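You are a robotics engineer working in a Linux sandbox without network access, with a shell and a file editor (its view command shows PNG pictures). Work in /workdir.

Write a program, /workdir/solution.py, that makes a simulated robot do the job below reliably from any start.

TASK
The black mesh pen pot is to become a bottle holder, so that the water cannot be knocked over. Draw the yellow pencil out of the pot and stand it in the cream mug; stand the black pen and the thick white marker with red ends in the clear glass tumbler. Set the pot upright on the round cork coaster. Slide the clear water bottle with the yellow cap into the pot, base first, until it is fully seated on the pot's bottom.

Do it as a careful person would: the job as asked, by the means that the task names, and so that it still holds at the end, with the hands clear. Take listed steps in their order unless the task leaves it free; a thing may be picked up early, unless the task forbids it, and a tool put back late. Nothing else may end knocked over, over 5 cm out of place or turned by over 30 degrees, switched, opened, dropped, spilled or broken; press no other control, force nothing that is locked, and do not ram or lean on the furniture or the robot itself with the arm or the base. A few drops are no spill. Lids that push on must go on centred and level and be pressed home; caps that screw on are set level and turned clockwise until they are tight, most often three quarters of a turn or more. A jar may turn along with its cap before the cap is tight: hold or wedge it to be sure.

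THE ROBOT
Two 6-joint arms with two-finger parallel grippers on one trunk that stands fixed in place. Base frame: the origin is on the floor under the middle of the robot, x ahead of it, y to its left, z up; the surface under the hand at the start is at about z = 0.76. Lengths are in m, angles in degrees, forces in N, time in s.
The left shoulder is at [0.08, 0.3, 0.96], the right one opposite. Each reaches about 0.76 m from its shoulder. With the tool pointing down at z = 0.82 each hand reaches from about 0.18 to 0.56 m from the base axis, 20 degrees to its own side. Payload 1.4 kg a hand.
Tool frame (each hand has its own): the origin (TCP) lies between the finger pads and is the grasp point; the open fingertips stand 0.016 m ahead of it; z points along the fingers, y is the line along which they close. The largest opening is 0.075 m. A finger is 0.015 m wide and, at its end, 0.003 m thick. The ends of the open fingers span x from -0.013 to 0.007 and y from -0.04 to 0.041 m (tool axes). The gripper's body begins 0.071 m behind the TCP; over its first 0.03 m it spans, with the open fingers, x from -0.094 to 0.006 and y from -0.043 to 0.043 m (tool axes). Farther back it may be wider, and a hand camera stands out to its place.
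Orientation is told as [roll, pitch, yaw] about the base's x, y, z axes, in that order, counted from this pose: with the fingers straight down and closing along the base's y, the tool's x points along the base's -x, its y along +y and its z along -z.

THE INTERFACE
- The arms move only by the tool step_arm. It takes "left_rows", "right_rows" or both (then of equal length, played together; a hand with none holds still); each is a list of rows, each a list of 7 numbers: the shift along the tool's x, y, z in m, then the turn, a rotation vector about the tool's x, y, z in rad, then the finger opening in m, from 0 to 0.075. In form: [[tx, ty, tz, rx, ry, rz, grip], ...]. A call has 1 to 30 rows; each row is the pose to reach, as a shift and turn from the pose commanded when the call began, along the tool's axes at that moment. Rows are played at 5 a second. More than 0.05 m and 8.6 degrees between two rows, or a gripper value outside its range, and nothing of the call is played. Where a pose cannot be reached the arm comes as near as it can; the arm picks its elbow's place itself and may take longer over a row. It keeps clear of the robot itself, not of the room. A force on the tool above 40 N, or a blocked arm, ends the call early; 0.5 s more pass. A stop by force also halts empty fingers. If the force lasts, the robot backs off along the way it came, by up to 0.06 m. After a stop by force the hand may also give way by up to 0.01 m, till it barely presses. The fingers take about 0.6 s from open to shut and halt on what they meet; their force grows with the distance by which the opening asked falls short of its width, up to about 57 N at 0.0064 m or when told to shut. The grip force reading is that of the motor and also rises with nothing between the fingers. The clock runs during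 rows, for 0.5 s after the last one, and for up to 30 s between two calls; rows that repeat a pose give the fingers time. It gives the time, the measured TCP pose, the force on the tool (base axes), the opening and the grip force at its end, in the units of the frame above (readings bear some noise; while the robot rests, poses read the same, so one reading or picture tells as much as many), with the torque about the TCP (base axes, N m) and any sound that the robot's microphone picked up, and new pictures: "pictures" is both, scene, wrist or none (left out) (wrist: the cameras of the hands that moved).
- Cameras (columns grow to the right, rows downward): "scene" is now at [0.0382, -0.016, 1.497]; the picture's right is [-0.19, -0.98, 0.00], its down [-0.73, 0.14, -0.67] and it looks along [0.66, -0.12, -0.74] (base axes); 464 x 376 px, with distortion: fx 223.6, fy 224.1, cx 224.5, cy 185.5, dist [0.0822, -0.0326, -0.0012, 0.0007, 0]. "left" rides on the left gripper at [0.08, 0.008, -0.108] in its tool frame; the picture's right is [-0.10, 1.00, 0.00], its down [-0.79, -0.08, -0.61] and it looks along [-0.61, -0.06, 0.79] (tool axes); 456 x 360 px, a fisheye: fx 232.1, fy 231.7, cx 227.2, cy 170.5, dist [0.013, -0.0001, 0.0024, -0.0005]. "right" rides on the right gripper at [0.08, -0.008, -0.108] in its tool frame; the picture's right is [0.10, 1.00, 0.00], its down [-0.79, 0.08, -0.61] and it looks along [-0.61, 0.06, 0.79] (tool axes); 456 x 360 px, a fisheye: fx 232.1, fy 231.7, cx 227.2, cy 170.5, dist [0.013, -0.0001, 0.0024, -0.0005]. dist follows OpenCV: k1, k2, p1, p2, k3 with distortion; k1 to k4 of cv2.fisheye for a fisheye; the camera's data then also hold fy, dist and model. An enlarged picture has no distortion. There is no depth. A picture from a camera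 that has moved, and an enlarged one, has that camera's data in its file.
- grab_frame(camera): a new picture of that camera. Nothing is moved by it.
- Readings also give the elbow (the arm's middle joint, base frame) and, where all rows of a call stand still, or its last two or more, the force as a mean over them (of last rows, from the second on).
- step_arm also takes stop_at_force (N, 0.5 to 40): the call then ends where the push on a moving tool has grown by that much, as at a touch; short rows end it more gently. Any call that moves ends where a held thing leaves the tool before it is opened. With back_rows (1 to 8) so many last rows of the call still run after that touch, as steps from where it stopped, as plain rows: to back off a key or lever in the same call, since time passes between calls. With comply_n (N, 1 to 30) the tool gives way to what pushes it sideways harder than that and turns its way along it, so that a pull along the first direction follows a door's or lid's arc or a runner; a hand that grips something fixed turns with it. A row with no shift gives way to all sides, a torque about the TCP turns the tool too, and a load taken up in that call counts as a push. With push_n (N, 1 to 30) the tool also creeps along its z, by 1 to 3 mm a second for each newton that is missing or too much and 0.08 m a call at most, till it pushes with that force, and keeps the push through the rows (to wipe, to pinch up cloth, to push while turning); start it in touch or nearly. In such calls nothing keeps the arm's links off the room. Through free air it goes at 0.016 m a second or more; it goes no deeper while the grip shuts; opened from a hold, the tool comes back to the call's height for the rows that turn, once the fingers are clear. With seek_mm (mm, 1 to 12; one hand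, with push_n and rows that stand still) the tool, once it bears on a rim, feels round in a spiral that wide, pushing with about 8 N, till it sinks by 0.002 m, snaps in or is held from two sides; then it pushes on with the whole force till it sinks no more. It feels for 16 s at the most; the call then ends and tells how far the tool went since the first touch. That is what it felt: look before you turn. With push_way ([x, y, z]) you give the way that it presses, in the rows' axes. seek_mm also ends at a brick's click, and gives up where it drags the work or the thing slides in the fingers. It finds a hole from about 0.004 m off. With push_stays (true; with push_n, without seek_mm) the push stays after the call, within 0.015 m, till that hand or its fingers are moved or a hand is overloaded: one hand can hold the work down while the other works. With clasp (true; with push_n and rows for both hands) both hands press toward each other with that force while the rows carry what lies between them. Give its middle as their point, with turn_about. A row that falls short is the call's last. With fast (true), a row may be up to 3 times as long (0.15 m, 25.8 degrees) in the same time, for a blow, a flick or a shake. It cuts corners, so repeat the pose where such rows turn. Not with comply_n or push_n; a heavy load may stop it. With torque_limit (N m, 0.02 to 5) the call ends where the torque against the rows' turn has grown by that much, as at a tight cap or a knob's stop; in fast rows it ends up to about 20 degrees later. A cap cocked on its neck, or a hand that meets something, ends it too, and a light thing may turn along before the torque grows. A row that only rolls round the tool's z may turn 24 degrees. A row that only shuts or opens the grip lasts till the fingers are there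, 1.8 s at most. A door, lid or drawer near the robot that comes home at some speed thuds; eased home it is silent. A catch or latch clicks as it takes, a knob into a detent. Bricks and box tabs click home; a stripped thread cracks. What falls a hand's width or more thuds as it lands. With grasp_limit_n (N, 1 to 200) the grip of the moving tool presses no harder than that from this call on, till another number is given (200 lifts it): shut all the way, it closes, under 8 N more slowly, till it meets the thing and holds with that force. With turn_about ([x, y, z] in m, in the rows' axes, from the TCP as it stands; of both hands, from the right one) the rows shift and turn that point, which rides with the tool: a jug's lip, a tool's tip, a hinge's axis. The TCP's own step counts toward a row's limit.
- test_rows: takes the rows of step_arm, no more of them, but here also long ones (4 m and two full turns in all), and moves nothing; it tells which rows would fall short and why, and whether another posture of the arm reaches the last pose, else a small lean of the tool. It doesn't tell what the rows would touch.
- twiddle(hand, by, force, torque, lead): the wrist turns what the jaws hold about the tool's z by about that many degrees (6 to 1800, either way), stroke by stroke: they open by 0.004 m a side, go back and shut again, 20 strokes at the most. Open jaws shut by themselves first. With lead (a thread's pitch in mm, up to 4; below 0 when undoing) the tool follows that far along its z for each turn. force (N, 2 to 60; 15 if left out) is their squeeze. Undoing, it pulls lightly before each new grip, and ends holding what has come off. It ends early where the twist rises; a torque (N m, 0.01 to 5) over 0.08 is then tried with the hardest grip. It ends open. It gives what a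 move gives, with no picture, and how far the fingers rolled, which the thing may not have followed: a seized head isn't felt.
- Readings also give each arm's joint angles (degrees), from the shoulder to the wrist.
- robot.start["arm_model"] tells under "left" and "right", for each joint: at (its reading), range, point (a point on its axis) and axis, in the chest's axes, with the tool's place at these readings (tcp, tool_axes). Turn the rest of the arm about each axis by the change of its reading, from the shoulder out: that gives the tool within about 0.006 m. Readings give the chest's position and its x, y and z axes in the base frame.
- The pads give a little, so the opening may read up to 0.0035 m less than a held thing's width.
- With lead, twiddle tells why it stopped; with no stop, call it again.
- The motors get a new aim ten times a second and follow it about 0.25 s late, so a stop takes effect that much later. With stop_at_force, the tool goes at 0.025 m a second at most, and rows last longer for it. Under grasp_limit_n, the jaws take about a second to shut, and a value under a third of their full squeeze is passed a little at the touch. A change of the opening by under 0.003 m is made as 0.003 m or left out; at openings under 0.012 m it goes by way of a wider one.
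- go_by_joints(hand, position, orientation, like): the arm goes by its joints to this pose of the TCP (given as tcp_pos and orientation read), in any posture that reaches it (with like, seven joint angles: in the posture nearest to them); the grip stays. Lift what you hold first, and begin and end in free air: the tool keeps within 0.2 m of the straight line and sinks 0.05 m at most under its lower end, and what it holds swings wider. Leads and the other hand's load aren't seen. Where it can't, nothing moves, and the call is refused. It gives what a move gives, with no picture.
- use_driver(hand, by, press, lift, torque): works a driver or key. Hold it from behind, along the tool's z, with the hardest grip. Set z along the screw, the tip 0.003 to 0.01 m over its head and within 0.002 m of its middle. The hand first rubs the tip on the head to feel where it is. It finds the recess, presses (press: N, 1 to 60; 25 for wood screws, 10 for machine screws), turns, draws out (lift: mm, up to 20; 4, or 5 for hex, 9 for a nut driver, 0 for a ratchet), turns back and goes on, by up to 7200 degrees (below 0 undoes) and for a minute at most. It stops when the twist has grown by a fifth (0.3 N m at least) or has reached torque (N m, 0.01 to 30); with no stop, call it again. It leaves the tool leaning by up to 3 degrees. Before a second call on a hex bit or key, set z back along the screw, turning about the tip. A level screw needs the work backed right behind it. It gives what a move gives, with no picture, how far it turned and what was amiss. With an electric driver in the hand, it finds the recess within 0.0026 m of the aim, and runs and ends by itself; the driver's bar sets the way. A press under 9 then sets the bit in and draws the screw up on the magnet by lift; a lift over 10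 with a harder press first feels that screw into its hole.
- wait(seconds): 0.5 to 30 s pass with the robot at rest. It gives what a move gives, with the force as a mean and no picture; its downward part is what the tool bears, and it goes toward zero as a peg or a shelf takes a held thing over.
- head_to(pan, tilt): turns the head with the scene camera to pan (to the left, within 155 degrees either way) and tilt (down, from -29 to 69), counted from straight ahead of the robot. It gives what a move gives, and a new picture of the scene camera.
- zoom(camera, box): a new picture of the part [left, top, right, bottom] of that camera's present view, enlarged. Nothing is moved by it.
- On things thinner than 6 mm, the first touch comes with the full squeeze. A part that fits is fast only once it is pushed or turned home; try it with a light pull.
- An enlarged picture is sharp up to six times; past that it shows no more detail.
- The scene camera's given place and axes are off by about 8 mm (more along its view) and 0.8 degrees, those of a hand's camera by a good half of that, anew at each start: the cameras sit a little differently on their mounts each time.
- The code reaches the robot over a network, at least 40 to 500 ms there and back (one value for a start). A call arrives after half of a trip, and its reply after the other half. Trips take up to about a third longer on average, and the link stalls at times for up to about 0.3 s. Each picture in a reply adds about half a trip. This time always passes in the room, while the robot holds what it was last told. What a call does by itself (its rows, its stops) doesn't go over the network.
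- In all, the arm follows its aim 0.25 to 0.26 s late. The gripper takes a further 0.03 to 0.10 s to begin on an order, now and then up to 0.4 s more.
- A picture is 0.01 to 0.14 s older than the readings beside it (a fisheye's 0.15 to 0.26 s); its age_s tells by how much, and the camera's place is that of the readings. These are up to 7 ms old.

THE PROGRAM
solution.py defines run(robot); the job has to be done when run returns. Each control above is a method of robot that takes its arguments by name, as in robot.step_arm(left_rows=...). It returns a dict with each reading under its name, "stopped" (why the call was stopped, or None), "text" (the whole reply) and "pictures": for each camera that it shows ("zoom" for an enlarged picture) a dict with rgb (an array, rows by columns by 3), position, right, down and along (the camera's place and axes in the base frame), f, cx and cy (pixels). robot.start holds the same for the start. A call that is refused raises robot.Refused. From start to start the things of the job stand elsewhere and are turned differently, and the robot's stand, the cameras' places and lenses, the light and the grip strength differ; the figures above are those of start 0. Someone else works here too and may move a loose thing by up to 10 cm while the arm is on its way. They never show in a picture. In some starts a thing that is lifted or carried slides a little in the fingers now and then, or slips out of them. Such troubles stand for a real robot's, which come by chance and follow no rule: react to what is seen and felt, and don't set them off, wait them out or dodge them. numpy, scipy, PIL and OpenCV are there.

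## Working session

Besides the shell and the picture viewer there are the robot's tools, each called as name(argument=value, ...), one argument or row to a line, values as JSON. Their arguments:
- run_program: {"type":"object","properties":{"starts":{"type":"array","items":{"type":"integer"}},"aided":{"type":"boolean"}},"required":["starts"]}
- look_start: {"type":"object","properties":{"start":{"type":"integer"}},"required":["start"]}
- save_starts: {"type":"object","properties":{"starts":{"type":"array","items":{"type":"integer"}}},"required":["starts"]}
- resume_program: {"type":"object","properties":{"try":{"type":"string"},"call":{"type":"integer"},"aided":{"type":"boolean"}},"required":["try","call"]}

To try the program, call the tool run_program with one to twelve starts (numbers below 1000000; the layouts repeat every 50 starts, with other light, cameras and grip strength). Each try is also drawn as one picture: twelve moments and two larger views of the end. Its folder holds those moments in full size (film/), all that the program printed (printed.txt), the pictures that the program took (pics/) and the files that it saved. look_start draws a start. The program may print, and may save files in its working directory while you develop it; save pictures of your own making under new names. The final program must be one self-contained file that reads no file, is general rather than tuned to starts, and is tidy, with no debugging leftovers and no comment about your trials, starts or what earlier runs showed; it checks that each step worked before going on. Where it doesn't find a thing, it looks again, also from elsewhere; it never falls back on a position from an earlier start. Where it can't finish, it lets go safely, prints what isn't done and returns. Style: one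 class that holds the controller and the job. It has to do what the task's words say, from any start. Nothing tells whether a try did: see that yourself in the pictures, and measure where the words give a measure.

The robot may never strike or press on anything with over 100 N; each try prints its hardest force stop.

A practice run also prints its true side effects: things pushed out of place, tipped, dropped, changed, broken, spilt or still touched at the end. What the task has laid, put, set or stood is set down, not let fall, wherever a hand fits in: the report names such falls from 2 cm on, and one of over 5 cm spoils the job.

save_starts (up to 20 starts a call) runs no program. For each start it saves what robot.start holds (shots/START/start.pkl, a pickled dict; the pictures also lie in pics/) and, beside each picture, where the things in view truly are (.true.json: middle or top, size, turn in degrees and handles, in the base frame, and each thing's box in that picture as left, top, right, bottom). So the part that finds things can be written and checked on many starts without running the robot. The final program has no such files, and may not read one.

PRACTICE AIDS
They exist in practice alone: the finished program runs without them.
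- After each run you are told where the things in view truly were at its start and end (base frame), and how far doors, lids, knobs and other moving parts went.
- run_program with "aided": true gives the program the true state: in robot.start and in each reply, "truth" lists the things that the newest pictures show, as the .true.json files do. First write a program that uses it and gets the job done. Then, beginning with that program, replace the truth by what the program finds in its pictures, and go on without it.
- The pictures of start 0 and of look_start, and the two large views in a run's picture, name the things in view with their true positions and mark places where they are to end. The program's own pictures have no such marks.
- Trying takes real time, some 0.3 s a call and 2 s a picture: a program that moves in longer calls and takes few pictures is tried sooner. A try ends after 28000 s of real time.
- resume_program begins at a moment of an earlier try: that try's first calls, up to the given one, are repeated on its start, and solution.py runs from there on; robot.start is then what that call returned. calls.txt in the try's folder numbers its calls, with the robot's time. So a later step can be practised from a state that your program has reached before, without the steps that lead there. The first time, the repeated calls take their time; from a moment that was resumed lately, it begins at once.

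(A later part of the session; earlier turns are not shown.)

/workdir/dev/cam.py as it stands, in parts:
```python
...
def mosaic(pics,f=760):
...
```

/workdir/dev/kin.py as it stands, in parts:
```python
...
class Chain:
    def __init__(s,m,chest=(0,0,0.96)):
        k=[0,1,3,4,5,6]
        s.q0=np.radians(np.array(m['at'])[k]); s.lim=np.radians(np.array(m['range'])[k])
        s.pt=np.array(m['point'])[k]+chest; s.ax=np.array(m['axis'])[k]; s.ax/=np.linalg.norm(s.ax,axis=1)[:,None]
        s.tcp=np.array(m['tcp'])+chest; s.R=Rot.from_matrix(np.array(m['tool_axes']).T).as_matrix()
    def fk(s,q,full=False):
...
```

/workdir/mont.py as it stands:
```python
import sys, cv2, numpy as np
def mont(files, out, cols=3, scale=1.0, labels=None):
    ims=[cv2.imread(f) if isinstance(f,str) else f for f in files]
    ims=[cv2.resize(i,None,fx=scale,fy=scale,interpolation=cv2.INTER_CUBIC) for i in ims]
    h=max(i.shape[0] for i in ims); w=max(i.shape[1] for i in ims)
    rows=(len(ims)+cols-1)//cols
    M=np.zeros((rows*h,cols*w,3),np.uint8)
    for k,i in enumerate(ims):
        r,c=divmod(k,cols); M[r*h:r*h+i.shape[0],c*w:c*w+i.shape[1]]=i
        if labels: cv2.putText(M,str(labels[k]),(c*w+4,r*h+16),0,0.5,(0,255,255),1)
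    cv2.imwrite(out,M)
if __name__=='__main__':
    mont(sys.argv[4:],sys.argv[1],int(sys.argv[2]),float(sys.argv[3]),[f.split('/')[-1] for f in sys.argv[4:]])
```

View /workdir/view/a.png

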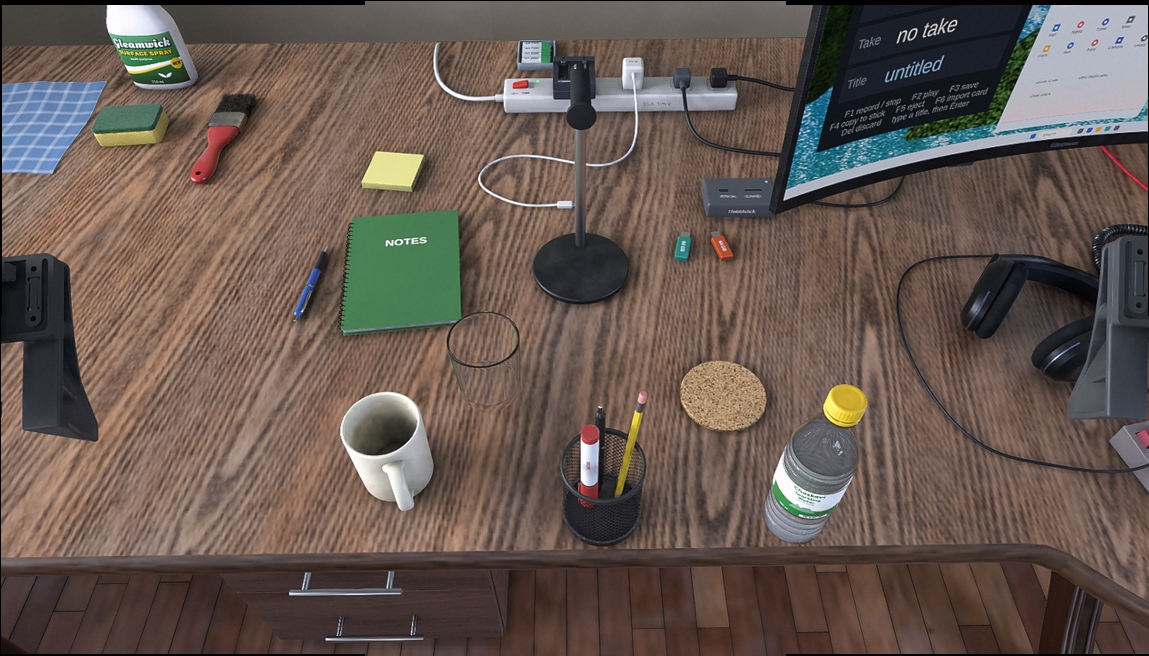

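View /workdir/view/b.png

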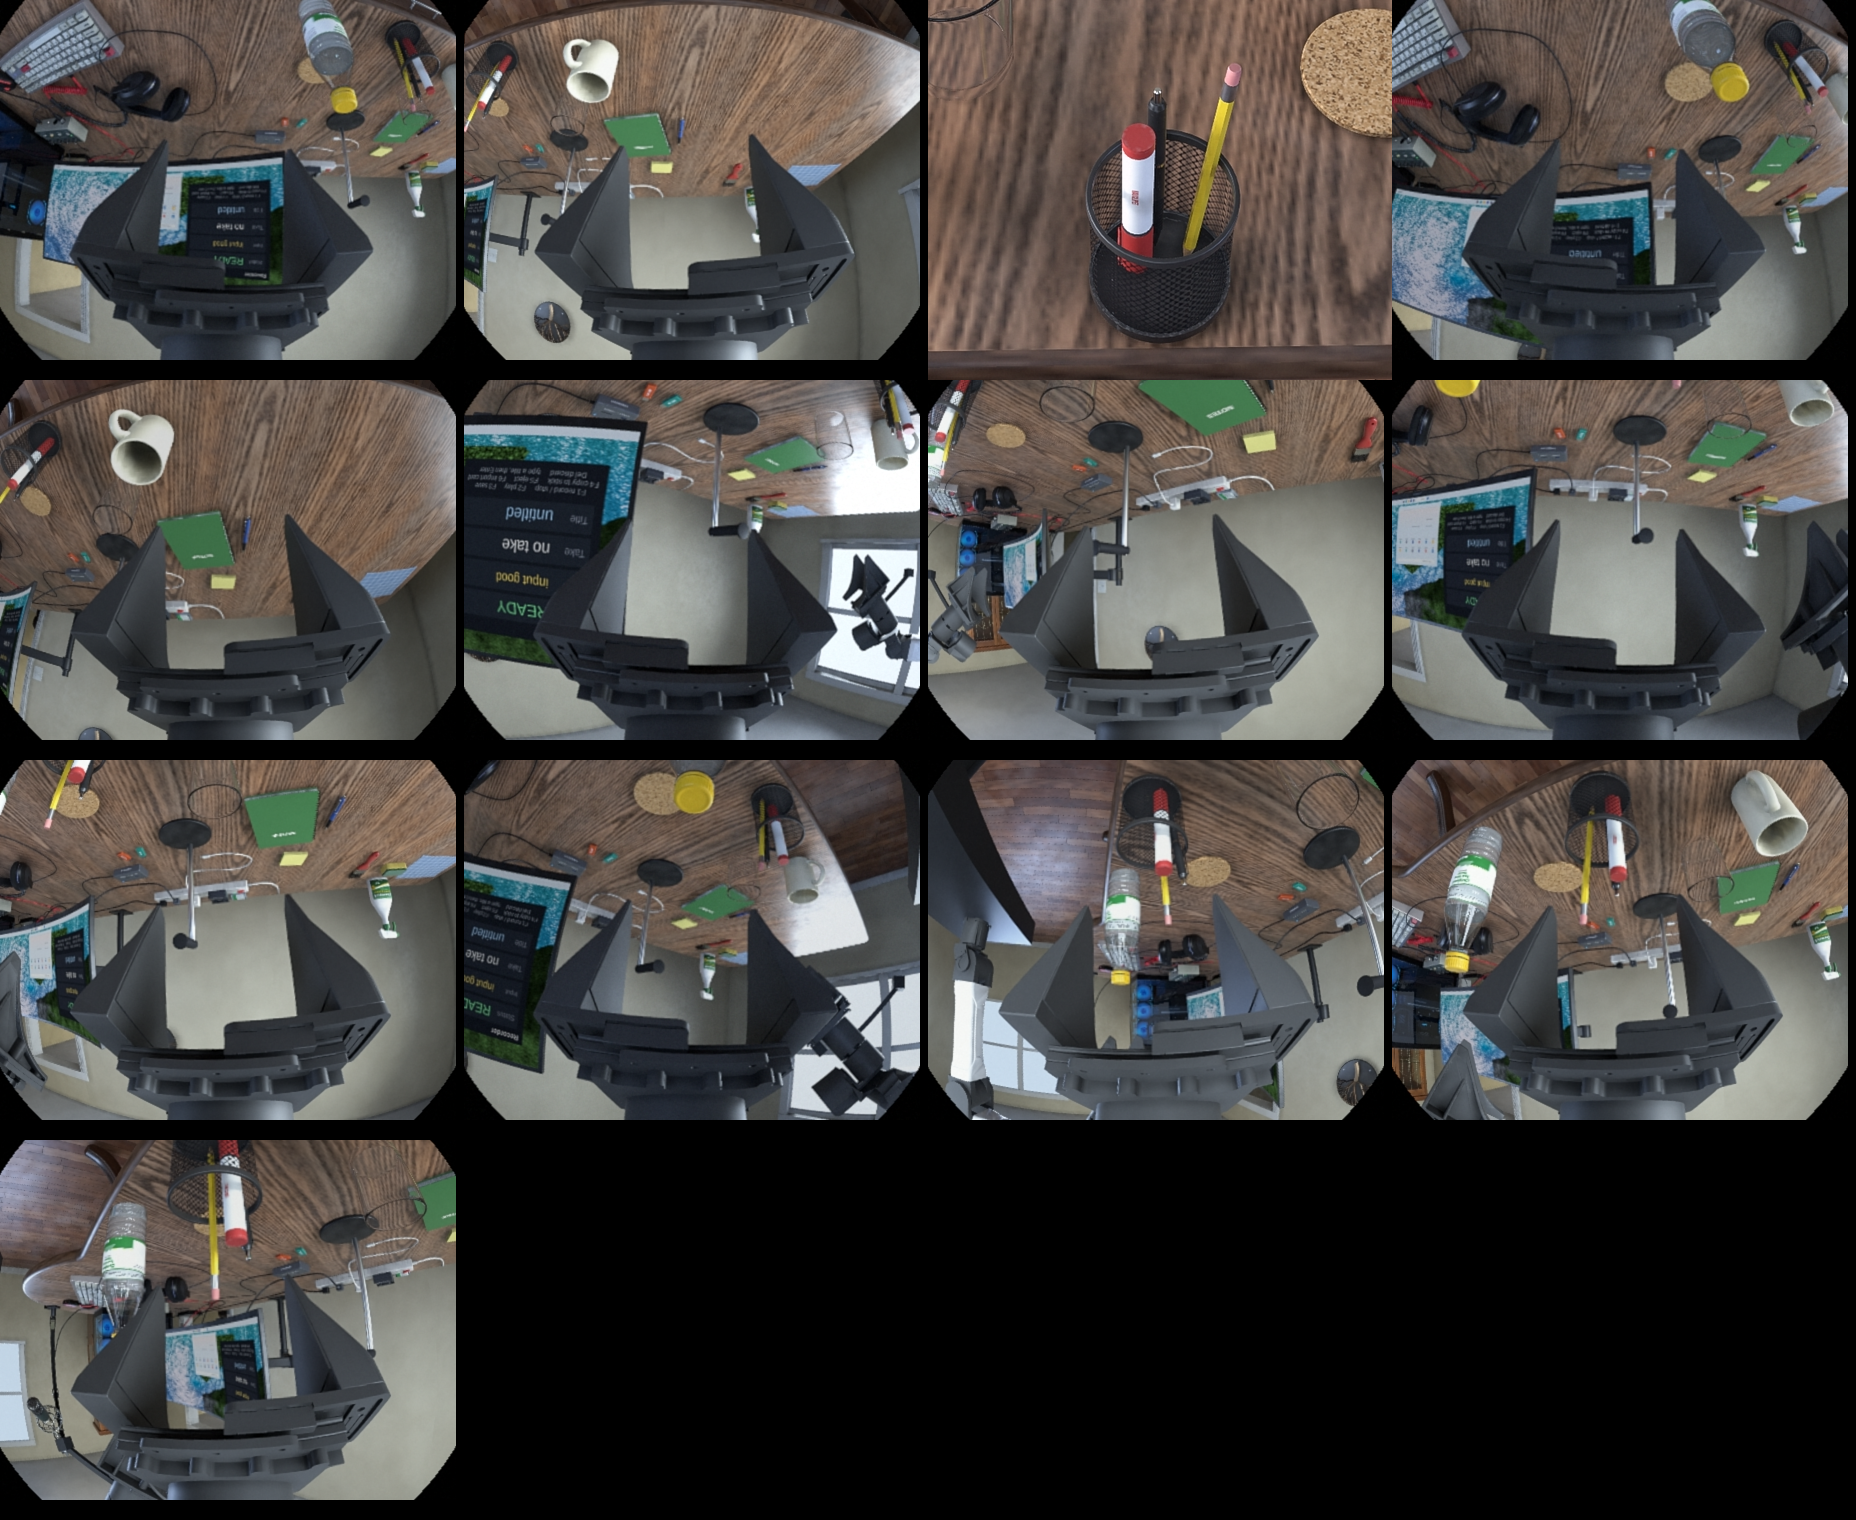

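```bash
cd /workdir; python3 - <<'E'
import sys,pickle,glob; sys.path[:0]=['dev','.']
from reg import *
from mont import mont
ims=[]
for f in sorted(glob.glob('runs/006_*/log.pkl')):
    L=pickle.load(open(f,'rb'))
    m=mosaic([x['pictures']['zoom'] for t,x in L if t=='map'])
    ims.append(np.ascontiguousarray(m.rgb[30:600,180:930,::-1]))
mont(ims,'view/a.png',4,0.62)
import json
R=[]
for k in range(40):
    if k==28: continue
    T={}
    for f in glob.glob(f'shots/{k}/pics/*.true.json'):
        j=json.load(open(f)); j=j if isinstance(j,list) else j.get('things',j)
        for t in j: T[t['name']]=t
    c=lambda n:np.array(T[n]['centre'][:2]) if n in T else np.full(2,np.nan)
    d=lambda a,b:np.linalg.norm(a-b)
    Ls=np.array([.06,.3]);Rs=np.array([.06,-.3])
    R.append([d(c('pen pot'),Ls),d(c('mug'),Ls),d(c('tumbler'),Ls),d(c('pen pot'),Rs),d(c('coaster'),Rs),d(c('water bottle'),Rs),d(c('coaster'),Ls),d(c('water bottle'),Ls)])
R=np.array(R); np.set_printoptions(precision=2,suppress=True,linewidth=220)
for n,r in zip('potL mugL tumL potR coaR botR coaL botL'.split(),R.T): print(n,np.sort(r)[[0,1,2,10,19,28,-4,-3,-2,-1]])
E
```

```text
potL [0.37 0.39 0.41 0.45 0.47 0.51 0.56 0.56 0.58 0.58]
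mugL [0.36 0.38 0.39 0.42 0.46 0.5  0.55 0.6  0.6  0.6 ]
tumL [0.45 0.53 0.54 0.57 0.6  0.64 0.67 0.69 0.69 0.7 ]
potR [0.42 0.44 0.47 0.52 0.54 0.58 0.62 0.62 0.65 0.7 ]
coaR [0.43 0.44 0.45 0.54 0.6  0.62 0.66 0.67 0.68 0.7 ]
botR [0.34 0.36 0.38 0.42 0.45 0.48 0.57 0.57 0.57 0.59]
coaL [0.53 0.57 0.58 0.64 0.67 0.7  0.74 0.75 0.75 0.78]
botL [0.5  0.52 0.52 0.62 0.69 0.73 0.76 0.77 0.77 0.78]
```

View /workdir/view/a.png

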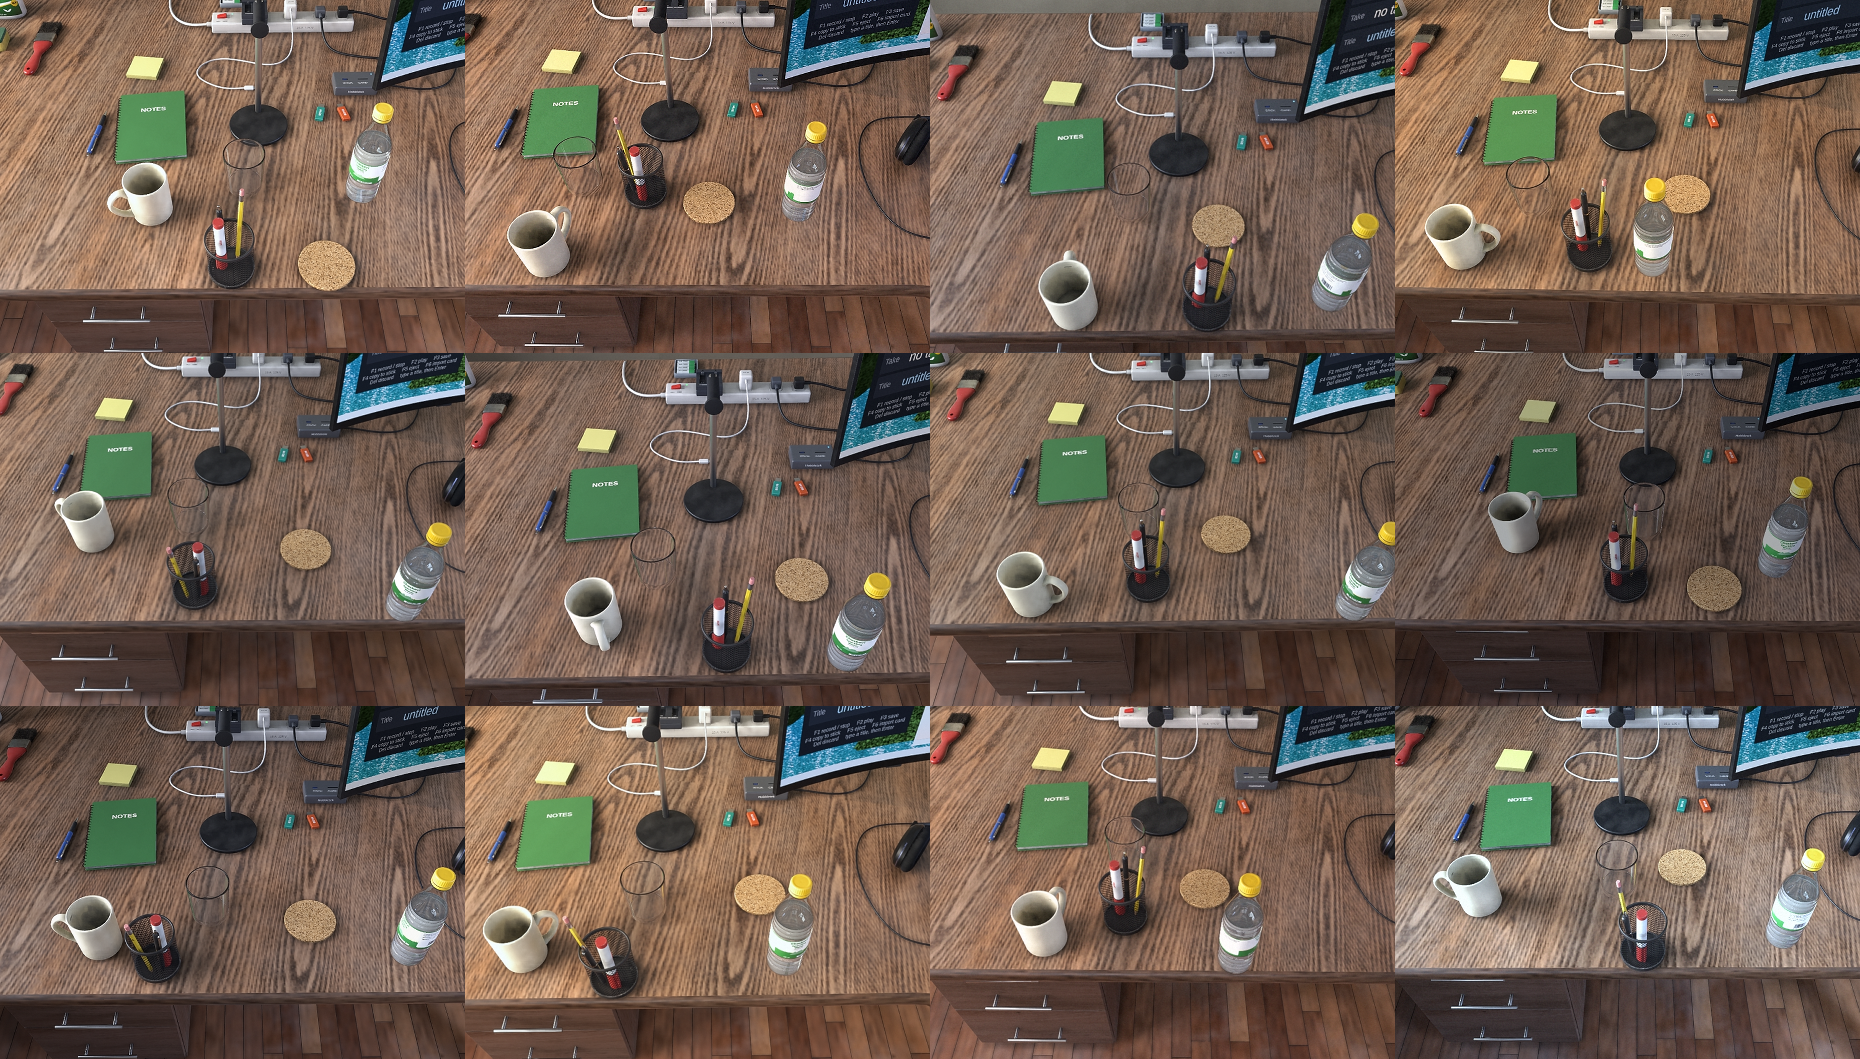

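```bash
mkdir -p /workdir/src; cd /workdir; cat > src/a_geo.py <<'E'


# ---------------------------------------------------------------- geometry

def norm(v):
    return np.linalg.norm(v, axis=-1)


def unit(v):
    return v / np.maximum(norm(v), 1e-12)[..., None]


def turn(vector):
    return Rotation.from_rotvec(vector).as_matrix()


def turn_of(matrix):
    return Rotation.from_matrix(matrix).as_rotvec()


def swing(a, b):
    """The least turn that takes direction a to direction b."""
    cross = np.cross(a, b)
    return turn(unit(cross) * np.arctan2(norm(cross), (a * b).sum(-1))[..., None])


def tilt_of(direction):
    return np.degrees(np.arccos(np.clip(direction[..., 2], -1, 1)))


def heading(azimuth):
    a = np.radians(azimuth)
    return np.stack([np.cos(a), np.sin(a), np.zeros_like(a)], -1)


def azimuth_of(v):
    return np.degrees(np.arctan2(v[..., 1], v[..., 0]))


def aim(azimuth, dip):
    """Tool axes with the fingers along this azimuth, dipped below the level, closing level."""
    across = heading(np.asarray(azimuth, float) + 90)
    d = np.radians(dip)[..., None]
    along = heading(azimuth) * np.cos(d) - UP * np.sin(d)
    across, along = np.broadcast_arrays(across, along)
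    return np.stack([np.cross(across, along), across, along], -1)


def pose(position, axes=np.eye(3)):
    position = np.asarray(position, float)
    result = np.zeros(np.broadcast_shapes(position.shape[:-1], axes.shape[:-2]) + (4, 4))
    result[..., :3, :3], result[..., :3, 3], result[..., 3, 3] = axes, position, 1
    return result


def pos(frame):
    return frame[..., :3, 3]


def axes_of(frame):
    return frame[..., :3, :3]


def carry(frame, points):
    """Points given in a frame (or in each of many), in the frame above."""
    return points @ np.swapaxes(axes_of(frame), -1, -2) + pos(frame)[..., None, :]


def shifted(frame, shift):
    return pose(pos(frame) + shift, axes_of(frame))


def nudged(frame, step):
    """A frame shifted by step[:3] and turned about its own origin by step[3:]."""
    return pose(pos(frame) + step[..., :3], turn(step[..., 3:]) @ axes_of(frame))


def step_between(a, b):
    spin = turn_of(axes_of(b) @ np.swapaxes(axes_of(a), -1, -2))
    return np.concatenate([pos(b) - pos(a), spin], -1)


def glide(a, b, length, angle):
    """Poses on the straight way from a to b, at most so many m and degrees apart."""
    step = step_between(a, b)
    count = int(max(norm(step[:3]) / length, np.degrees(norm(step[3:])) / angle)) + 1
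    return nudged(a, np.outer(np.arange(1, count + 1) / count, step))


def grid(*ranges):
    return np.stack(np.meshgrid(*ranges, indexing='ij'), -1).reshape(-1, len(ranges))


def best_of(score, samples, rounds=10, count=400):
    """The maximum of a rough function, by the cross-entropy method, and its value."""
    rng = np.random.default_rng(0)
    values = score(samples)
    for _ in range(rounds):
        order = np.argsort(-values)[:30]
        elite = samples[order]
        centres = elite[rng.integers(10, size=count)]
        fresh = centres + 0.8 * rng.standard_normal((count, 30)) @ (elite - elite.mean(0)) / 30 ** 0.5
        samples, values = np.vstack([elite, fresh]), np.r_[values[order], score(fresh)]
    return samples[values.argmax()], values.max()


# ---------------------------------------------------------------- kinematics

def make_chain(model, chest):
    return Record(rest=np.radians(model['at'])[JOINTS], limits=np.radians(model['range'])[JOINTS],
                  points=np.array(model['point'])[JOINTS] + chest,
                  axes=unit(np.array(model['axis'])[JOINTS]),
                  tool=pose(np.add(model['tcp'], chest),
                            Rotation.from_matrix(np.transpose(model['tool_axes'])).as_matrix()))


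def forward(chain, joints):
    """The tool's pose, and a point and the direction of each joint's axis."""
    frame, points, axes = np.eye(4), [], []
    for i, (point, axis) in enumerate(zip(chain.points, chain.axes)):
        spin = turn((joints[..., i, None] - chain.rest[i]) * axis)
        frame = frame @ pose(point - spin @ point, spin)
        points.append(axes_of(frame) @ point + pos(frame))
        axes.append(axes_of(frame) @ axis)
    return frame @ chain.tool, np.stack(points, -2), np.stack(axes, -2)


def inverse(chain, tools):
    """Joint angles for many tool poses, and by how much each is missed (m)."""
    joints = np.tile(chain.rest, (len(tools), 1))
    joints[:, 0] = np.radians(azimuth_of(pos(tools) - chain.points[0]))
    miss = np.ones(len(tools))
    for _ in range(25):
        busy = np.flatnonzero(miss > 1e-4)
        if not len(busy):
            break
        reached, points, axes = forward(chain, joints[busy])
        error = step_between(reached, tools[busy]) * [1, 1, 1, 0.2, 0.2, 0.2]
        effect = np.concatenate([np.cross(axes, pos(reached)[:, None] - points), 0.2 * axes], -1)
        step = np.linalg.solve(effect @ effect.transpose(0, 2, 1) + 1e-4 * np.eye(6),
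                               effect @ error[..., None])[..., 0]
        step *= np.minimum(1, 0.5 / np.maximum(np.abs(step).max(1, keepdims=True), 1e-9))
        joints[busy] = np.clip(joints[busy] + step, *(chain.limits + [0.04, -0.04]).T)
        miss[busy] = norm(error)
    return joints, miss
E
cat > src/b_cam.py <<'E'


# ---------------------------------------------------------------- cameras

def make_view(picture):
    axes = np.transpose([picture['right'], picture['down'], picture['along']])
    return Record(rgb=picture['rgb'], model=picture.get('model'), dist=picture.get('dist'),
                  pose=pose(picture['position'], Rotation.from_matrix(axes).as_matrix()),
                  focal=np.array([picture['f'], picture.get('fy', picture['f'])]),
                  centre=np.array([picture['cx'], picture['cy']]), hidden=None, tones=None)


def fisheye_gain(view, angle):
    return np.polyval([*view.dist[::-1], 1], angle * angle)


def through_lens(view, points):
    """Pixels of points given in the camera's own axes (fisheye or enlarged picture)."""
    flat, depth = points[..., :2], points[..., 2:]
    if view.model == 'fisheye':
        radius = np.maximum(np.hypot(flat[..., :1], flat[..., 1:]), 1e-9)
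        angle = np.arctan2(radius, depth)
        return flat * (angle * fisheye_gain(view, angle) / radius) * view.focal + view.centre
    return flat / np.maximum(depth, 1e-6) * view.focal + view.centre


def sight_lines(view, pixels):
    """Directions of pixels in the camera's own axes."""
    flat = (pixels - view.centre) / view.focal
    if view.model == 'fisheye':
        radius = np.maximum(norm(flat), 1e-9)[..., None]
        angle = radius / fisheye_gain(view, radius / fisheye_gain(view, radius))
        return np.concatenate([flat * np.sin(angle) / radius, np.cos(angle)], -1)
    return unit(np.concatenate([flat, np.ones_like(flat[..., :1])], -1))


def project(view, points, camera=None):
    camera = view.pose if camera is None else camera
    return through_lens(view, (points - pos(camera)) @ axes_of(camera))


def on_table(camera, lines):
    """Where sight lines, in the camera's own axes, meet the table."""
    lines = lines @ axes_of(camera).T
    return pos(camera) + lines * (TABLE - pos(camera)[2]) / np.minimum(lines[..., 2:], -1e-6)


def pixel_grid(view, fineness=1):
    height, width = view.rgb.shape[:2]
    return (np.stack(np.meshgrid(np.arange(width * fineness), np.arange(height * fineness)), -1)
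            - (fineness - 1) / 2) / fineness


def sample(image, pixels, outside=np.nan):
    """The image's values at any array of pixel positions."""
    flat = pixels.reshape(-1, 2).astype(np.float32)
    padded = np.pad(flat, ((0, -len(flat) % 512), (0, 0))).reshape(-1, 512, 2)
    values = cv2.remap(image, padded, None, cv2.INTER_LINEAR, borderValue=(outside,) * 4)
    return values.reshape(-1, *image.shape[2:])[:len(flat)].reshape(pixels.shape[:-1] + image.shape[2:])


def blur(image, sigma):
    return cv2.GaussianBlur(image, (0, 0), sigma)


def shrink(mask, size):
    return cv2.erode(mask.astype(np.uint8), np.ones((size, size), np.uint8)) > 0


def log_colour(rgb):
    return np.log(rgb.astype(np.float32) + 6)


def mosaic(views, focal=760.0):
    """One picture out of several enlarged ones of the same camera."""
    low = np.min([-v.centre / v.focal for v in views], 0)
    high = np.max([(v.rgb.shape[1::-1] - v.centre - 1) / v.focal for v in views], 0)
    size = tuple(int(n) for n in (high - low) * focal)
    total, weight = np.zeros((*size[::-1], 3), np.float32), np.zeros(size[::-1], np.float32)
    for v in views:
        scale = focal / v.focal
        warp = np.c_[np.diag(scale), -low * focal - scale * v.centre]
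        inset = [np.minimum(np.arange(n), np.arange(n)[::-1]) for n in v.rgb.shape[:2]]
        share = cv2.warpAffine(np.minimum(np.minimum.outer(*inset), 16).astype(np.float32) ** 2, warp, size)
        total += share[..., None] * cv2.warpAffine(v.rgb.astype(np.float32), warp, size, flags=cv2.INTER_CUBIC,
                                                   borderMode=cv2.BORDER_REPLICATE)
        weight += share
    rgb = np.clip(total / np.maximum(weight, 1e-6)[..., None], 0, 255).astype(np.uint8)
    return Record(**{**vars(views[0]), 'rgb': rgb, 'focal': np.full(2, focal), 'centre': -low * focal,
                     'hidden': weight <= 0})


def fit_mount(views, nominal):
    """The hand camera's place in the tool frame, from the outline of the open fingers."""
    def dense(corners, count):
        return np.concatenate([np.linspace(a, b, count, endpoint=False) for a, b in zip(corners, corners[1:])])
    side = np.vstack([dense(FINGER_BACK, 8), dense(FINGER_SLANT, 10), dense(FINGER_TIP, 4)]) + [0, OPEN / 2, 0]
    outline = np.vstack([side, side * [1, -1, 1]])
    edges = 0
    for v in views:
        smooth = blur(v.rgb.astype(np.float32), 0.8)
        slope = cv2.Sobel(smooth, cv2.CV_32F, 1, 0) ** 2 + cv2.Sobel(smooth, cv2.CV_32F, 0, 1) ** 2
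        edges = edges + np.log(np.sqrt(slope.sum(2)) + 8) / len(views)
    spread = np.array([0.003] * 3 + [0.006] * 3)

    def score(steps, image):
        pixels = through_lens(views[0], carry(np.linalg.inv(nudged(nominal, steps)), outline))
        return sample(image, pixels, 0).mean(1) - 0.003 * ((steps / spread) ** 2).sum(1)
    noise = np.random.default_rng(0).standard_normal((3000, 6)) * spread
    soft = blur(edges, 2.0)
    rough, _ = best_of(lambda steps: score(steps, soft), 1.5 * noise, 6)
    step, _ = best_of(lambda steps: score(steps, edges), rough + 0.3 * noise, 16)
    return nudged(nominal, step)


# ---------------------------------------------------------------- finding a camera's place by the wood's grain

def wood_mask(rgb, likely):
    """The pixels with the colour that prevails among the brownish ones of a likely part."""
    tone = log_colour(blur(rgb, 1.0))
    warm, yellow, light = tone[..., 0] - tone[..., 1], tone[..., 1] - tone[..., 2], tone[..., 1]
    likely = likely & (warm + yellow > 0.2)
    if likely.sum() < 50:
        return np.zeros(light.shape, bool)
    usual = np.median(warm[likely])
    mask = ((np.abs(warm - usual) < 0.6 * usual) & (light > np.median(light[likely]) - 0.9) & (rgb.max(2) < 253)
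            & (np.abs(yellow - np.median(yellow[likely]) - 0.8 * (warm - usual)) < 0.14))
    return shrink(cv2.morphologyEx(mask.astype(np.uint8), cv2.MORPH_CLOSE, np.ones((2, 2), np.uint8)), 3)


def grain(light, mask, fine, coarse):
    """The fine pattern within a mask, at even contrast."""
    mask = mask.astype(np.float32)

    def mean(image, sigma):
        return blur(image * mask, sigma) / (blur(mask, sigma) + 1e-3)
    detail = (mean(light, fine) - mean(light, coarse)) * mask
    return detail / np.sqrt(mean(detail * detail, 8) + 1e-4)


def make_desk(view):
    """The table top as the scene camera sees it."""
    x, y, _ = np.moveaxis(on_table(view.pose, sight_lines(view, pixel_grid(view))), -1, 0)
    wood = wood_mask(view.rgb, (x > 0.45) & (x < 0.8) & (np.abs(y) < 0.4)) & (x > 0.3) & (x < 1.25)
    return Record(view=view, image=np.dstack([log_colour(view.rgb).mean(2), wood]).astype(np.float32), lines={})


def render_desk(desk, view):
    """The table top as this view should show it, and where that is known."""
    key = (*view.focal, *view.centre)
    if key not in desk.lines:
        desk.lines[key] = sight_lines(view, pixel_grid(view, 3)).astype(np.float32)
    scene, axes = desk.view, axes_of(view.pose)
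    lens = np.vstack([np.c_[np.diag(scene.focal), scene.centre], UP])
    plane = np.outer(pos(view.pose) - pos(scene.pose), axes[2]) + (TABLE - pos(view.pose)[2]) * axes
    mapped = cv2.transform(desk.lines[key], np.vstack([lens @ axes_of(scene.pose).T @ plane, axes[2]]))
    valid = (mapped[..., 3:] < -0.12) & (mapped[..., 2:3] < 0)
    pixels = np.where(valid, mapped[..., :2] / np.minimum(mapped[..., 2:3], -1e-9), -9).astype(np.float32)
    image = cv2.resize(cv2.remap(desk.image, pixels, None, cv2.INTER_LINEAR), view.rgb.shape[1::-1],
                       interpolation=cv2.INTER_AREA)
    return image[..., 0], image[..., 1] > 0.95


def slopes(function, size):
    """A function's value at zero and its derivatives there."""
    value = function(np.zeros(size))
    return value, np.stack([(function(step) - value) / 1e-5 for step in 1e-5 * np.eye(size)], -1)


def match_patches(desk, view, light, wood, reach):
    """Shifts the view's pose so that patches of grain match; gives how many agree."""
    expected, known = render_desk(desk, view)
    model, half = grain(expected, known, 1.0, 6), 14
    seen = np.pad(grain(light, wood, 1.0, 6), reach)
    spots, fits = [], []
    for y, x in grid(*(np.arange(half, n - half, 12) for n in model.shape)):
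        patch = np.s_[y - half:y + half + 1, x - half:x + half + 1]
        if known[patch].mean() > 0.6 and wood[patch].mean() > 0.2:
            window = seen[y - half:y + half + 1 + 2 * reach, x - half:x + half + 1 + 2 * reach]
            fits.append(cv2.matchTemplate(window, model[patch], cv2.TM_CCORR) / (model[patch] ** 2).sum())
            spots.append((x, y))
    if len(spots) < 8:
        return 0
    fits, count = np.maximum(fits, 0.01), len(spots)
    points = on_table(view.pose, sight_lines(view, np.array(spots, float)))
    _, effect = slopes(lambda step: project(view, points, nudged(view.pose, step)), 6)
    shifts = np.transpose(np.unravel_index(fits.reshape(count, -1).argmax(1), fits.shape[1:]))[:, ::-1] - reach
    odds, prior = fits.max((1, 2)).astype(float) ** 4, np.diag([0.01] * 3 + [0.06] * 3) ** 2
    triples = np.random.default_rng(0).choice(count, (1500, 3), p=odds / odds.sum())
    rows = effect[triples].reshape(-1, 6, 6)
    steps = np.linalg.solve(rows.transpose(0, 2, 1) @ rows + np.linalg.inv(prior),
                            rows.transpose(0, 2, 1) @ shifts[triples].reshape(-1, 6, 1))[..., 0]
    ends = np.rint(np.einsum('nij,hj->hni', effect, steps)).astype(int)
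    index = np.clip(ends, -reach, reach) + reach
    support = fits[np.arange(count), index[..., 1], index[..., 0]] ** 2 * (np.abs(ends) <= reach).all(-1)
    step = steps[support.sum(1).argmax()]
    for tolerance in (4, 3, 2):
        agree = norm(effect @ step - shifts) < tolerance
        rows = effect[agree].reshape(-1, 6)
        step = np.linalg.solve(rows.T @ rows + np.linalg.inv(prior), rows.T @ shifts[agree].ravel())
    view.pose = nudged(view.pose, step)
    return agree.sum()


def match_cells(desk, view, light, wood, size=16):
    """Points of the table, the pixels that show them and the weights of these, cell by cell."""
    expected, known = render_desk(desk, view)
    model, seen = grain(expected, known & wood, 1.1, 4), grain(light, known & wood, 0.9, 4)
    mask = shrink(known & wood, 3)
    rows, columns = np.array(mask.shape) // size

    def sums(image):
        cells = (image * mask)[:rows * size, :columns * size].reshape(rows, size, columns, size)
        return cells.sum((1, 3)).ravel()
    area = sums(1.0)
    good = (area > 80) & (sums(model * seen) > 0.6 * np.sqrt(sums(model ** 2) * sums(seen ** 2)))
    slope = np.gradient((model + seen) / 2)[::-1]
    stiffness = np.array([[sums(a * b)[good] for b in slope] for a in slope]).transpose(2, 0, 1) + 0.5 * np.eye(2)
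    pull = np.transpose([sums(a * (model - seen))[good] for a in slope])
    middles = np.transpose([sums(a)[good] / area[good] for a in np.moveaxis(pixel_grid(view), -1, 0)])
    variance = 12 * np.maximum(sums((model - seen) ** 2)[good] / area[good], 0.15)
    spread = np.linalg.inv(stiffness) * variance[:, None, None] + 0.01 * np.eye(2)
    return (on_table(view.pose, sight_lines(view, middles)),
            middles + np.linalg.solve(stiffness, pull[..., None])[..., 0],
            np.linalg.cholesky(np.linalg.inv(spread)).transpose(0, 2, 1))


def fit_pixels(predict, pixels, weights, spread):
    """The robust least-squares step that makes predicted pixels fit, and its new covariance."""
    step = np.zeros(len(spread))
    for _ in range(4):
        value, effect = slopes(lambda more: predict(step + more), len(step))
        error, effect = (weights @ (pixels - value)[..., None])[..., 0], weights @ effect
        trust = 1 / (1 + (error ** 2).sum(1) / max(6, 3 * np.median((error ** 2).sum(1))))
        information = np.einsum('n,nij,nik->jk', trust, effect, effect)
        after = np.linalg.solve(np.eye(len(step)) + spread @ information, spread)
        step = after @ (np.einsum('n,nij,ni->j', trust, effect, error) + information @ step)
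    return step, (after + after.T) / 2


def register(desk, view, reach):
    """Corrects the view's pose. Gives the scene camera's sight lines with their pixels here, or None."""
    light, wood = log_colour(view.rgb).mean(2), wood_mask(view.rgb, render_desk(desk, view)[1])
    if view.hidden is not None:
        wood &= ~view.hidden
    for span in sorted({reach, 8}, reverse=True):
        if match_patches(desk, view, light, wood, span) < 6:
            return None
    for _ in range(3):
        points, pixels, weights = match_cells(desk, view, light, wood)
        if len(points) < 10:
            return None
        step, _ = fit_pixels(lambda s: project(view, points, nudged(view.pose, s)), pixels, weights,
                             np.diag([0.01] * 3 + [0.06] * 3) ** 2)
        view.pose = nudged(view.pose, step)
    return (points - pos(desk.view.pose)) @ axes_of(desk.view.pose), pixels, weights
E
cat > src/0_head.py <<'E'
from types import SimpleNamespace as Record

import cv2
import numpy as np
from scipy.spatial.transform import Rotation

TABLE = 0.76
UP = np.array([0.0, 0.0, 1.0])
SIDES = {'left': 1, 'right': -1}
JOINTS = [0, 1, 3, 4, 5, 6]     # the readings that belong to joints that move
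OPEN = 0.075

# Edges of a finger as its hand's camera sees them (tool frame, y counted from the finger's inner face).
FINGER_BACK = np.array([[7, 2.93, 14.5], [7, 4.9, 4], [7, 6.77, -8], [7, 10.93, -20], [7, 16.1, -32],
                        [7, 20.95, -44]]) / 1000
FINGER_SLANT = np.array([[-6, 0.32, 15], [-20, 0.88, 1], [-35, 2.14, -14], [-50, 3.32, -29]]) / 1000
FINGER_TIP = np.array([[7, 0.5, 14.6], [7, 2.5, 14.6]]) / 1000
E
cat > dev/cal.py <<'E'
import sys,pickle,glob,time
exec(''.join(open(f'src/{n}.py').read() for n in ('0_head','a_geo','b_cam')))
np.set_printoptions(precision=2,suppress=True,linewidth=200)
def reading(x,h): return pose(x[h+'_tcp_pos'],Rotation.from_euler('xyz',x[h+'_orientation'],degrees=True).as_matrix()@np.diag([-1.,1,-1]))
def calib(f,verbose=False):
    L=pickle.load(open(f,'rb')); st=L[0][1]
    desk=make_desk(mosaic([make_view(x['pictures']['zoom']) for t,x in L if t=='map'])); given=desk.view.pose
    ch={h:make_chain(st['arm_model'][h],st['chest position']) for h in SIDES}
    mount={}
    for h in SIDES:
        X=[x for t,x in L if h in x.get('pictures',{}) and t in('look','start')]
        V=[make_view(x['pictures'][h]) for x in X]
        nom=np.linalg.inv(reading(X[1],h))@V[1].pose
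        mount[h]=fit_mount(V,nom)
        if verbose: print(h,pos(nom)*1000,step_between(nom,mount[h])*[1000,1000,1000,57,57,57])
    loc=np.radians([0.1,0.1,0.15,0.25,0.25,0.25])
    state=np.zeros(30); P=np.diag(np.r_[[0.005]*3,[0.01]*3,[0.035]*6,loc,[0.035]*6,loc]**2); lastq={}; n={h:0 for h in SIDES}
    out=[]
    for t,x in L:
        if t not in('look','pens'): continue
        for h in SIDES:
            if h not in x['pictures']: continue
            v=make_view(x['pictures'][h]); q=np.radians(x[h+'_joint angles'])[JOINTS]; o=6 if h=='left' else 18
            cam=lambda s:forward(ch[h],q+s[o:o+6]+s[o+6:o+12])[0]@mount[h]
            v.pose=p0=cam(state); t0=time.time()
            m=register(desk,v,30 if n[h]<1 else 8)
            if m is None: print('fail',f,h,t); continue
            n[h]+=1
            rho=np.exp(-norm(q-lastq.get(h,q))/0.5); lastq[h]=q
            k=np.ones(30); k[o+6:o+12]=rho; state=state*k; P=P*np.outer(k,k); P[o+6:o+12,o+6:o+12]+=np.diag((1-rho**2)*loc**2)
            if t=='pens': P[:6]=0; P[:,:6]=0
            step,P=fit_pixels(lambda s:project(v,on_table(nudged(given,(state+s)[:6]),m[0]),cam(state+s)),m[1],m[2],P)
            state=state+step; desk.view.pose=nudged(given,state[:6]); v.pose=cam(state)
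            if verbose: print(h[0],len(m[0]),'innov',step_between(p0,v.pose)*[1000,1000,1000,57,57,57],'scene',state[:6]*[1000,1000,1000,57,57,57],'%.2f'%(time.time()-t0))
            out.append(Record(v=v,h=h,tag=t,q=q,m=m,truth=x.get('truth'),mount=mount[h],gap=x[h+'_finger_gap']))
    for r in out:
        pts=on_table(desk.view.pose,r.m[0])
        step,_=fit_pixels(lambda s:project(r.v,pts,nudged(r.v.pose,s)),r.m[1],r.m[2],np.diag([0.003]*3+[0.01]*3)**2); r.v.pose=nudged(r.v.pose,step)
    z=make_view([x for t,x in L if t=='pens' and 'zoom' in x['pictures']][0]['pictures']['zoom']); z.pose=desk.view.pose
    truth={}
    for t,x in L:
        for a in x.get('truth') or []: truth[a['name']]=a
    return Record(scene=desk.view,zoom=z,hands=out,truth=truth,state=state,name=f.split('/')[1])
if __name__=='__main__':
    D=[calib(f,i==0) for i,f in enumerate(sorted(glob.glob('runs/006_*/log.pkl')))]
    for d in D: print(d.name,d.state[:6]*[1000,1000,1000,57,57,57],np.degrees(d.state[6:12]),np.degrees(d.state[18:24]))
    pickle.dump(D,open('dev/D.pkl','wb'))
E
time python3 dev/cal.py
```

```text
left [  79.31    8.06 -107.41] [ 3.8  -1.59 -1.87 -0.01  0.09  0.13]
right [  78.91   -6.89 -107.39] [0.37 0.02 2.01 0.1  0.06 0.17]
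l 134 innov [-0.29 -4.37 -0.92 -0.95 -2.95  0.9 ] scene [ 1.45  1.9   3.6   0.64  0.47 -0.1 ] 0.69
r 130 innov [ 1.75 -1.58  1.61  0.92  1.31 -0.89] scene [-0.23  4.79  1.04  0.48  0.16 -0.14] 0.51
l 186 innov [ 5.42  0.25 -1.99  0.22  0.3  -0.28] scene [ 4.06  5.33  1.9   0.6   0.31 -0.49] 0.44
r 180 innov [-8.04 -3.07  3.14 -0.16 -0.04 -0.79] scene [-0.24  7.37 -0.47  0.55  0.23 -1.26] 0.44
l 96 innov [ 0.14 -0.12 -0.81 -0.12  0.29  0.17] scene [ 0.51  7.53 -0.02  0.56  0.29 -1.33] 0.39
r 76 innov [-3.16 -0.39  0.68 -0.02  0.55 -0.18] scene [ 0.    7.59  0.2   0.58  0.26 -1.37] 0.38
l 128 innov [ 0.19 -0.18 -0.36  0.64 -0.27 -0.88] scene [ 1.11  8.12 -0.07  0.54  0.3  -1.46] 0.40
r 126 innov [ 1.04  2.5  -1.74  0.01 -0.35  0.36] scene [ 1.38  8.64 -0.92  0.53  0.28 -1.39] 0.40
r 124 innov [-0.61  1.    1.74 -0.06 -0.08 -0.08] scene [ 1.38  8.64 -0.92  0.53  0.28 -1.39] 0.40
l 73 innov [-1.14 -0.96 -0.1   0.11  0.41  0.5 ] scene [ 1.38  8.64 -0.92  0.53  0.28 -1.39] 0.41
l 194 innov [ 0.37  1.48 -0.88  0.7  -0.19  0.04] scene [ 1.38  8.64 -0.92  0.53  0.28 -1.39] 0.43
l 85 innov [-1.02 -0.87  0.87 -0.18  0.07 -0.49] scene [ 1.38  8.64 -0.92  0.53  0.28 -1.39] 0.39
006_start10 [ 1.38  8.64 -0.92  0.53  0.28 -1.39] [ 1.04 -0.37  0.74 -2.88 -0.68  1.25] [-1.32 -0.11  0.28  1.53  0.11  0.83]
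006_start13 [19.49  1.31 -0.43 -0.2   1.09 -0.53] [ 0.13 -0.74  1.03 -4.32 -1.77 -2.47] [-0.57 -0.13 -0.02 -2.21 -1.1   0.15]
006_start14 [ 8.22 -0.11  4.17 -0.13 -1.05 -0.58] [-0.46  0.09 -0.1  -1.04 -1.37 -1.86] [ 0.7   0.12 -0.71 -0.45  2.01 -0.52]
006_start17 [-10.27  -1.54   0.45  -0.23  -0.32   0.5 ] [-0.32 -0.04  0.95 -0.62 -1.54  1.06] [-0.69 -0.22  0.62  0.85 -0.61  4.37]
006_start2 [13.85 -1.87  0.17 -0.53  0.4   1.66] [-1.98  0.21  0.34  1.76  0.76 -0.2 ] [ 1.68 -0.26 -0.44 -3.09 -2.28 -2.1 ]
006_start3 [ 3.08  1.27 -5.34  0.08 -0.54  1.55] [-2.59  0.12  0.98  1.54 -0.39  0.9 ] [ 1.95  0.01 -0.51 -3.08 -1.    0.89]
006_start4 [ 2.41 -0.68 -0.66 -0.01  0.12  0.71] [-1.94 -0.2   1.32  0.98 -1.47  1.4 ] [ 0.97 -0.45  0.31 -2.05 -1.06  0.32]
006_start5 [ 0.52 -0.31 -1.51  0.08  0.08 -0.57] [ 1.7   0.25 -0.55 -0.58  2.44 -2.01] [-0.96  0.71 -0.96  2.55 -0.62 -2.67]
006_start6 [-12.94   5.45   7.28  -0.31   0.1    1.25] [-2.3  -0.32  1.08  2.28 -1.61  1.25] [ 2.58  0.22 -0.53 -0.99  1.85 -0.93]
006_start7 [15.17 -1.79 -9.34  0.1   0.37 -2.44] [ 1.01 -0.6   0.1  -3.96 -1.38 -2.72] [-1.07  0.42 -0.67  0.89  0.75 -0.51]
006_start8 [ 9.46  7.51 -4.9  -0.7   0.47  1.51] [-1.46  0.5  -0.4   0.54 -0.76 -3.37] [ 1.34  0.18 -1.13 -1.85  0.06 -2.09]
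006_start9 [-14.28   3.24   0.21  -0.43   0.26  -0.77] [ 0.42  0.44 -0.01  1.85 -0.32  0.92] [-0.11  0.48 -0.36  3.66  1.77  0.76]
real	1m7.959s
user	1m11.258s
sys	0m4.718s
```

```bash
cd /workdir; cat > dev/t8.py <<'E'
import sys; sys.path[:0]=['dev','.']
from cal import *
from mont import mont
D=pickle.load(open('dev/D.pkl','rb'))
def ortho(v,z,c,half=0.06,step=0.0005):
    a=np.arange(-half,half,step); P=np.c_[grid(c[0]-a,c[1]-a),np.full(len(a)**2,z)]
    return sample(v.rgb,project(v,P).reshape(len(a),len(a),2),0)
ims=[]
for d in D[:8]:
    for n,z in (('coaster',.766),('mug',.855),('tumbler',.852),('pen pot',.858),('lid',.976)):
        ims.append(ortho(d.scene,z,d.truth[n]['centre'],0.07,0.0007)[...,::-1])
mont(ims,'view/a.png',10,0.95)
for d in D:
    v=d.scene; T=log_colour(blur(v.rgb,1.0)); F=np.dstack([T.mean(2),T[...,0]-T[...,1],T[...,1]-T[...,2]])
    g=lambda n,z,r:np.median(sample(F,project(v,np.r_[d.truth[n]['centre'][:2],z]+r*heading(np.arange(0,360,10.)))),0)
    w=g('coaster',.76,.075)
    print(w,'cork',g('coaster',.766,.025)-w,'cap',g('lid',.976,.004)-w,'mug',g('mug',.81,.004)-w,'pot',g('pen pot',.77,.02)-w)
E
python3 dev/t8.py
```

```text
[4.71 0.24 0.16] cork [ 0.38 -0.02  0.14] cap [ 0.32 -0.09  0.36] mug [ 0.84 -0.27 -0.16] pot [-0.68 -0.18 -0.2 ]
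[4.55 0.28 0.21] cork [ 0.46 -0.03  0.13] cap [ 0.39 -0.08  0.98] mug [ 0.15 -0.24 -0.16] pot [-0.81 -0.2  -0.22]
[4.61 0.2  0.12] cork [ 0.36 -0.02  0.13] cap [ 0.15 -0.04  1.11] mug [-0.79 -0.19 -0.  ] pot [-0.86 -0.19 -0.21]
[4.76 0.26 0.25] cork [ 0.31 -0.01  0.14] cap [ 0.23 -0.07  1.  ] mug [ 0.48 -0.23 -0.18] pot [-0.86 -0.17 -0.21]
[4.67 0.19 0.11] cork [ 0.26 -0.01  0.15] cap [ 0.1   0.   -0.02] mug [ 0.12 -0.18 -0.03] pot [-0.87 -0.19 -0.19]
[4.65 0.2  0.1 ] cork [ 0.31 -0.01  0.15] cap [-0.07 -0.02 -0.04] mug [ 0.52 -0.21 -0.12] pot [-0.87 -0.2  -0.2 ]
[4.58 0.22 0.16] cork [ 0.34 -0.03  0.13] cap [ 0.19 -0.05  0.25] mug [ 0.36 -0.23 -0.12] pot [-0.82 -0.2  -0.21]
[4.31 0.2  0.11] cork [ 0.36 -0.02  0.14] cap [ 0.24 -0.05  1.07] mug [ 0.17 -0.2  -0.09] pot [-0.78 -0.17 -0.21]
[4.68 0.21 0.11] cork [ 0.28 -0.01  0.15] cap [ 0.06 -0.04  0.55] mug [-0.86 -0.19 -0.02] pot [-1.19 -0.19 -0.24]
[4.78 0.26 0.23] cork [ 0.36 -0.04  0.13] cap [ 0.31 -0.14  0.69] mug [ 0.43 -0.2  -0.12] pot [-0.82 -0.17 -0.21]
[4.68 0.26 0.2 ] cork [ 0.22 -0.03  0.12] cap [ 0.13 -0.05  0.94] mug [ 0.48 -0.23 -0.16] pot [-1.03 -0.19 -0.23]
[4.85 0.15 0.11] cork [ 0.39 -0.04  0.11] cap [ 0.34 -0.13  0.55] mug [-0.32 -0.19 -0.  ] pot [-0.61 -0.21 -0.24]
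```

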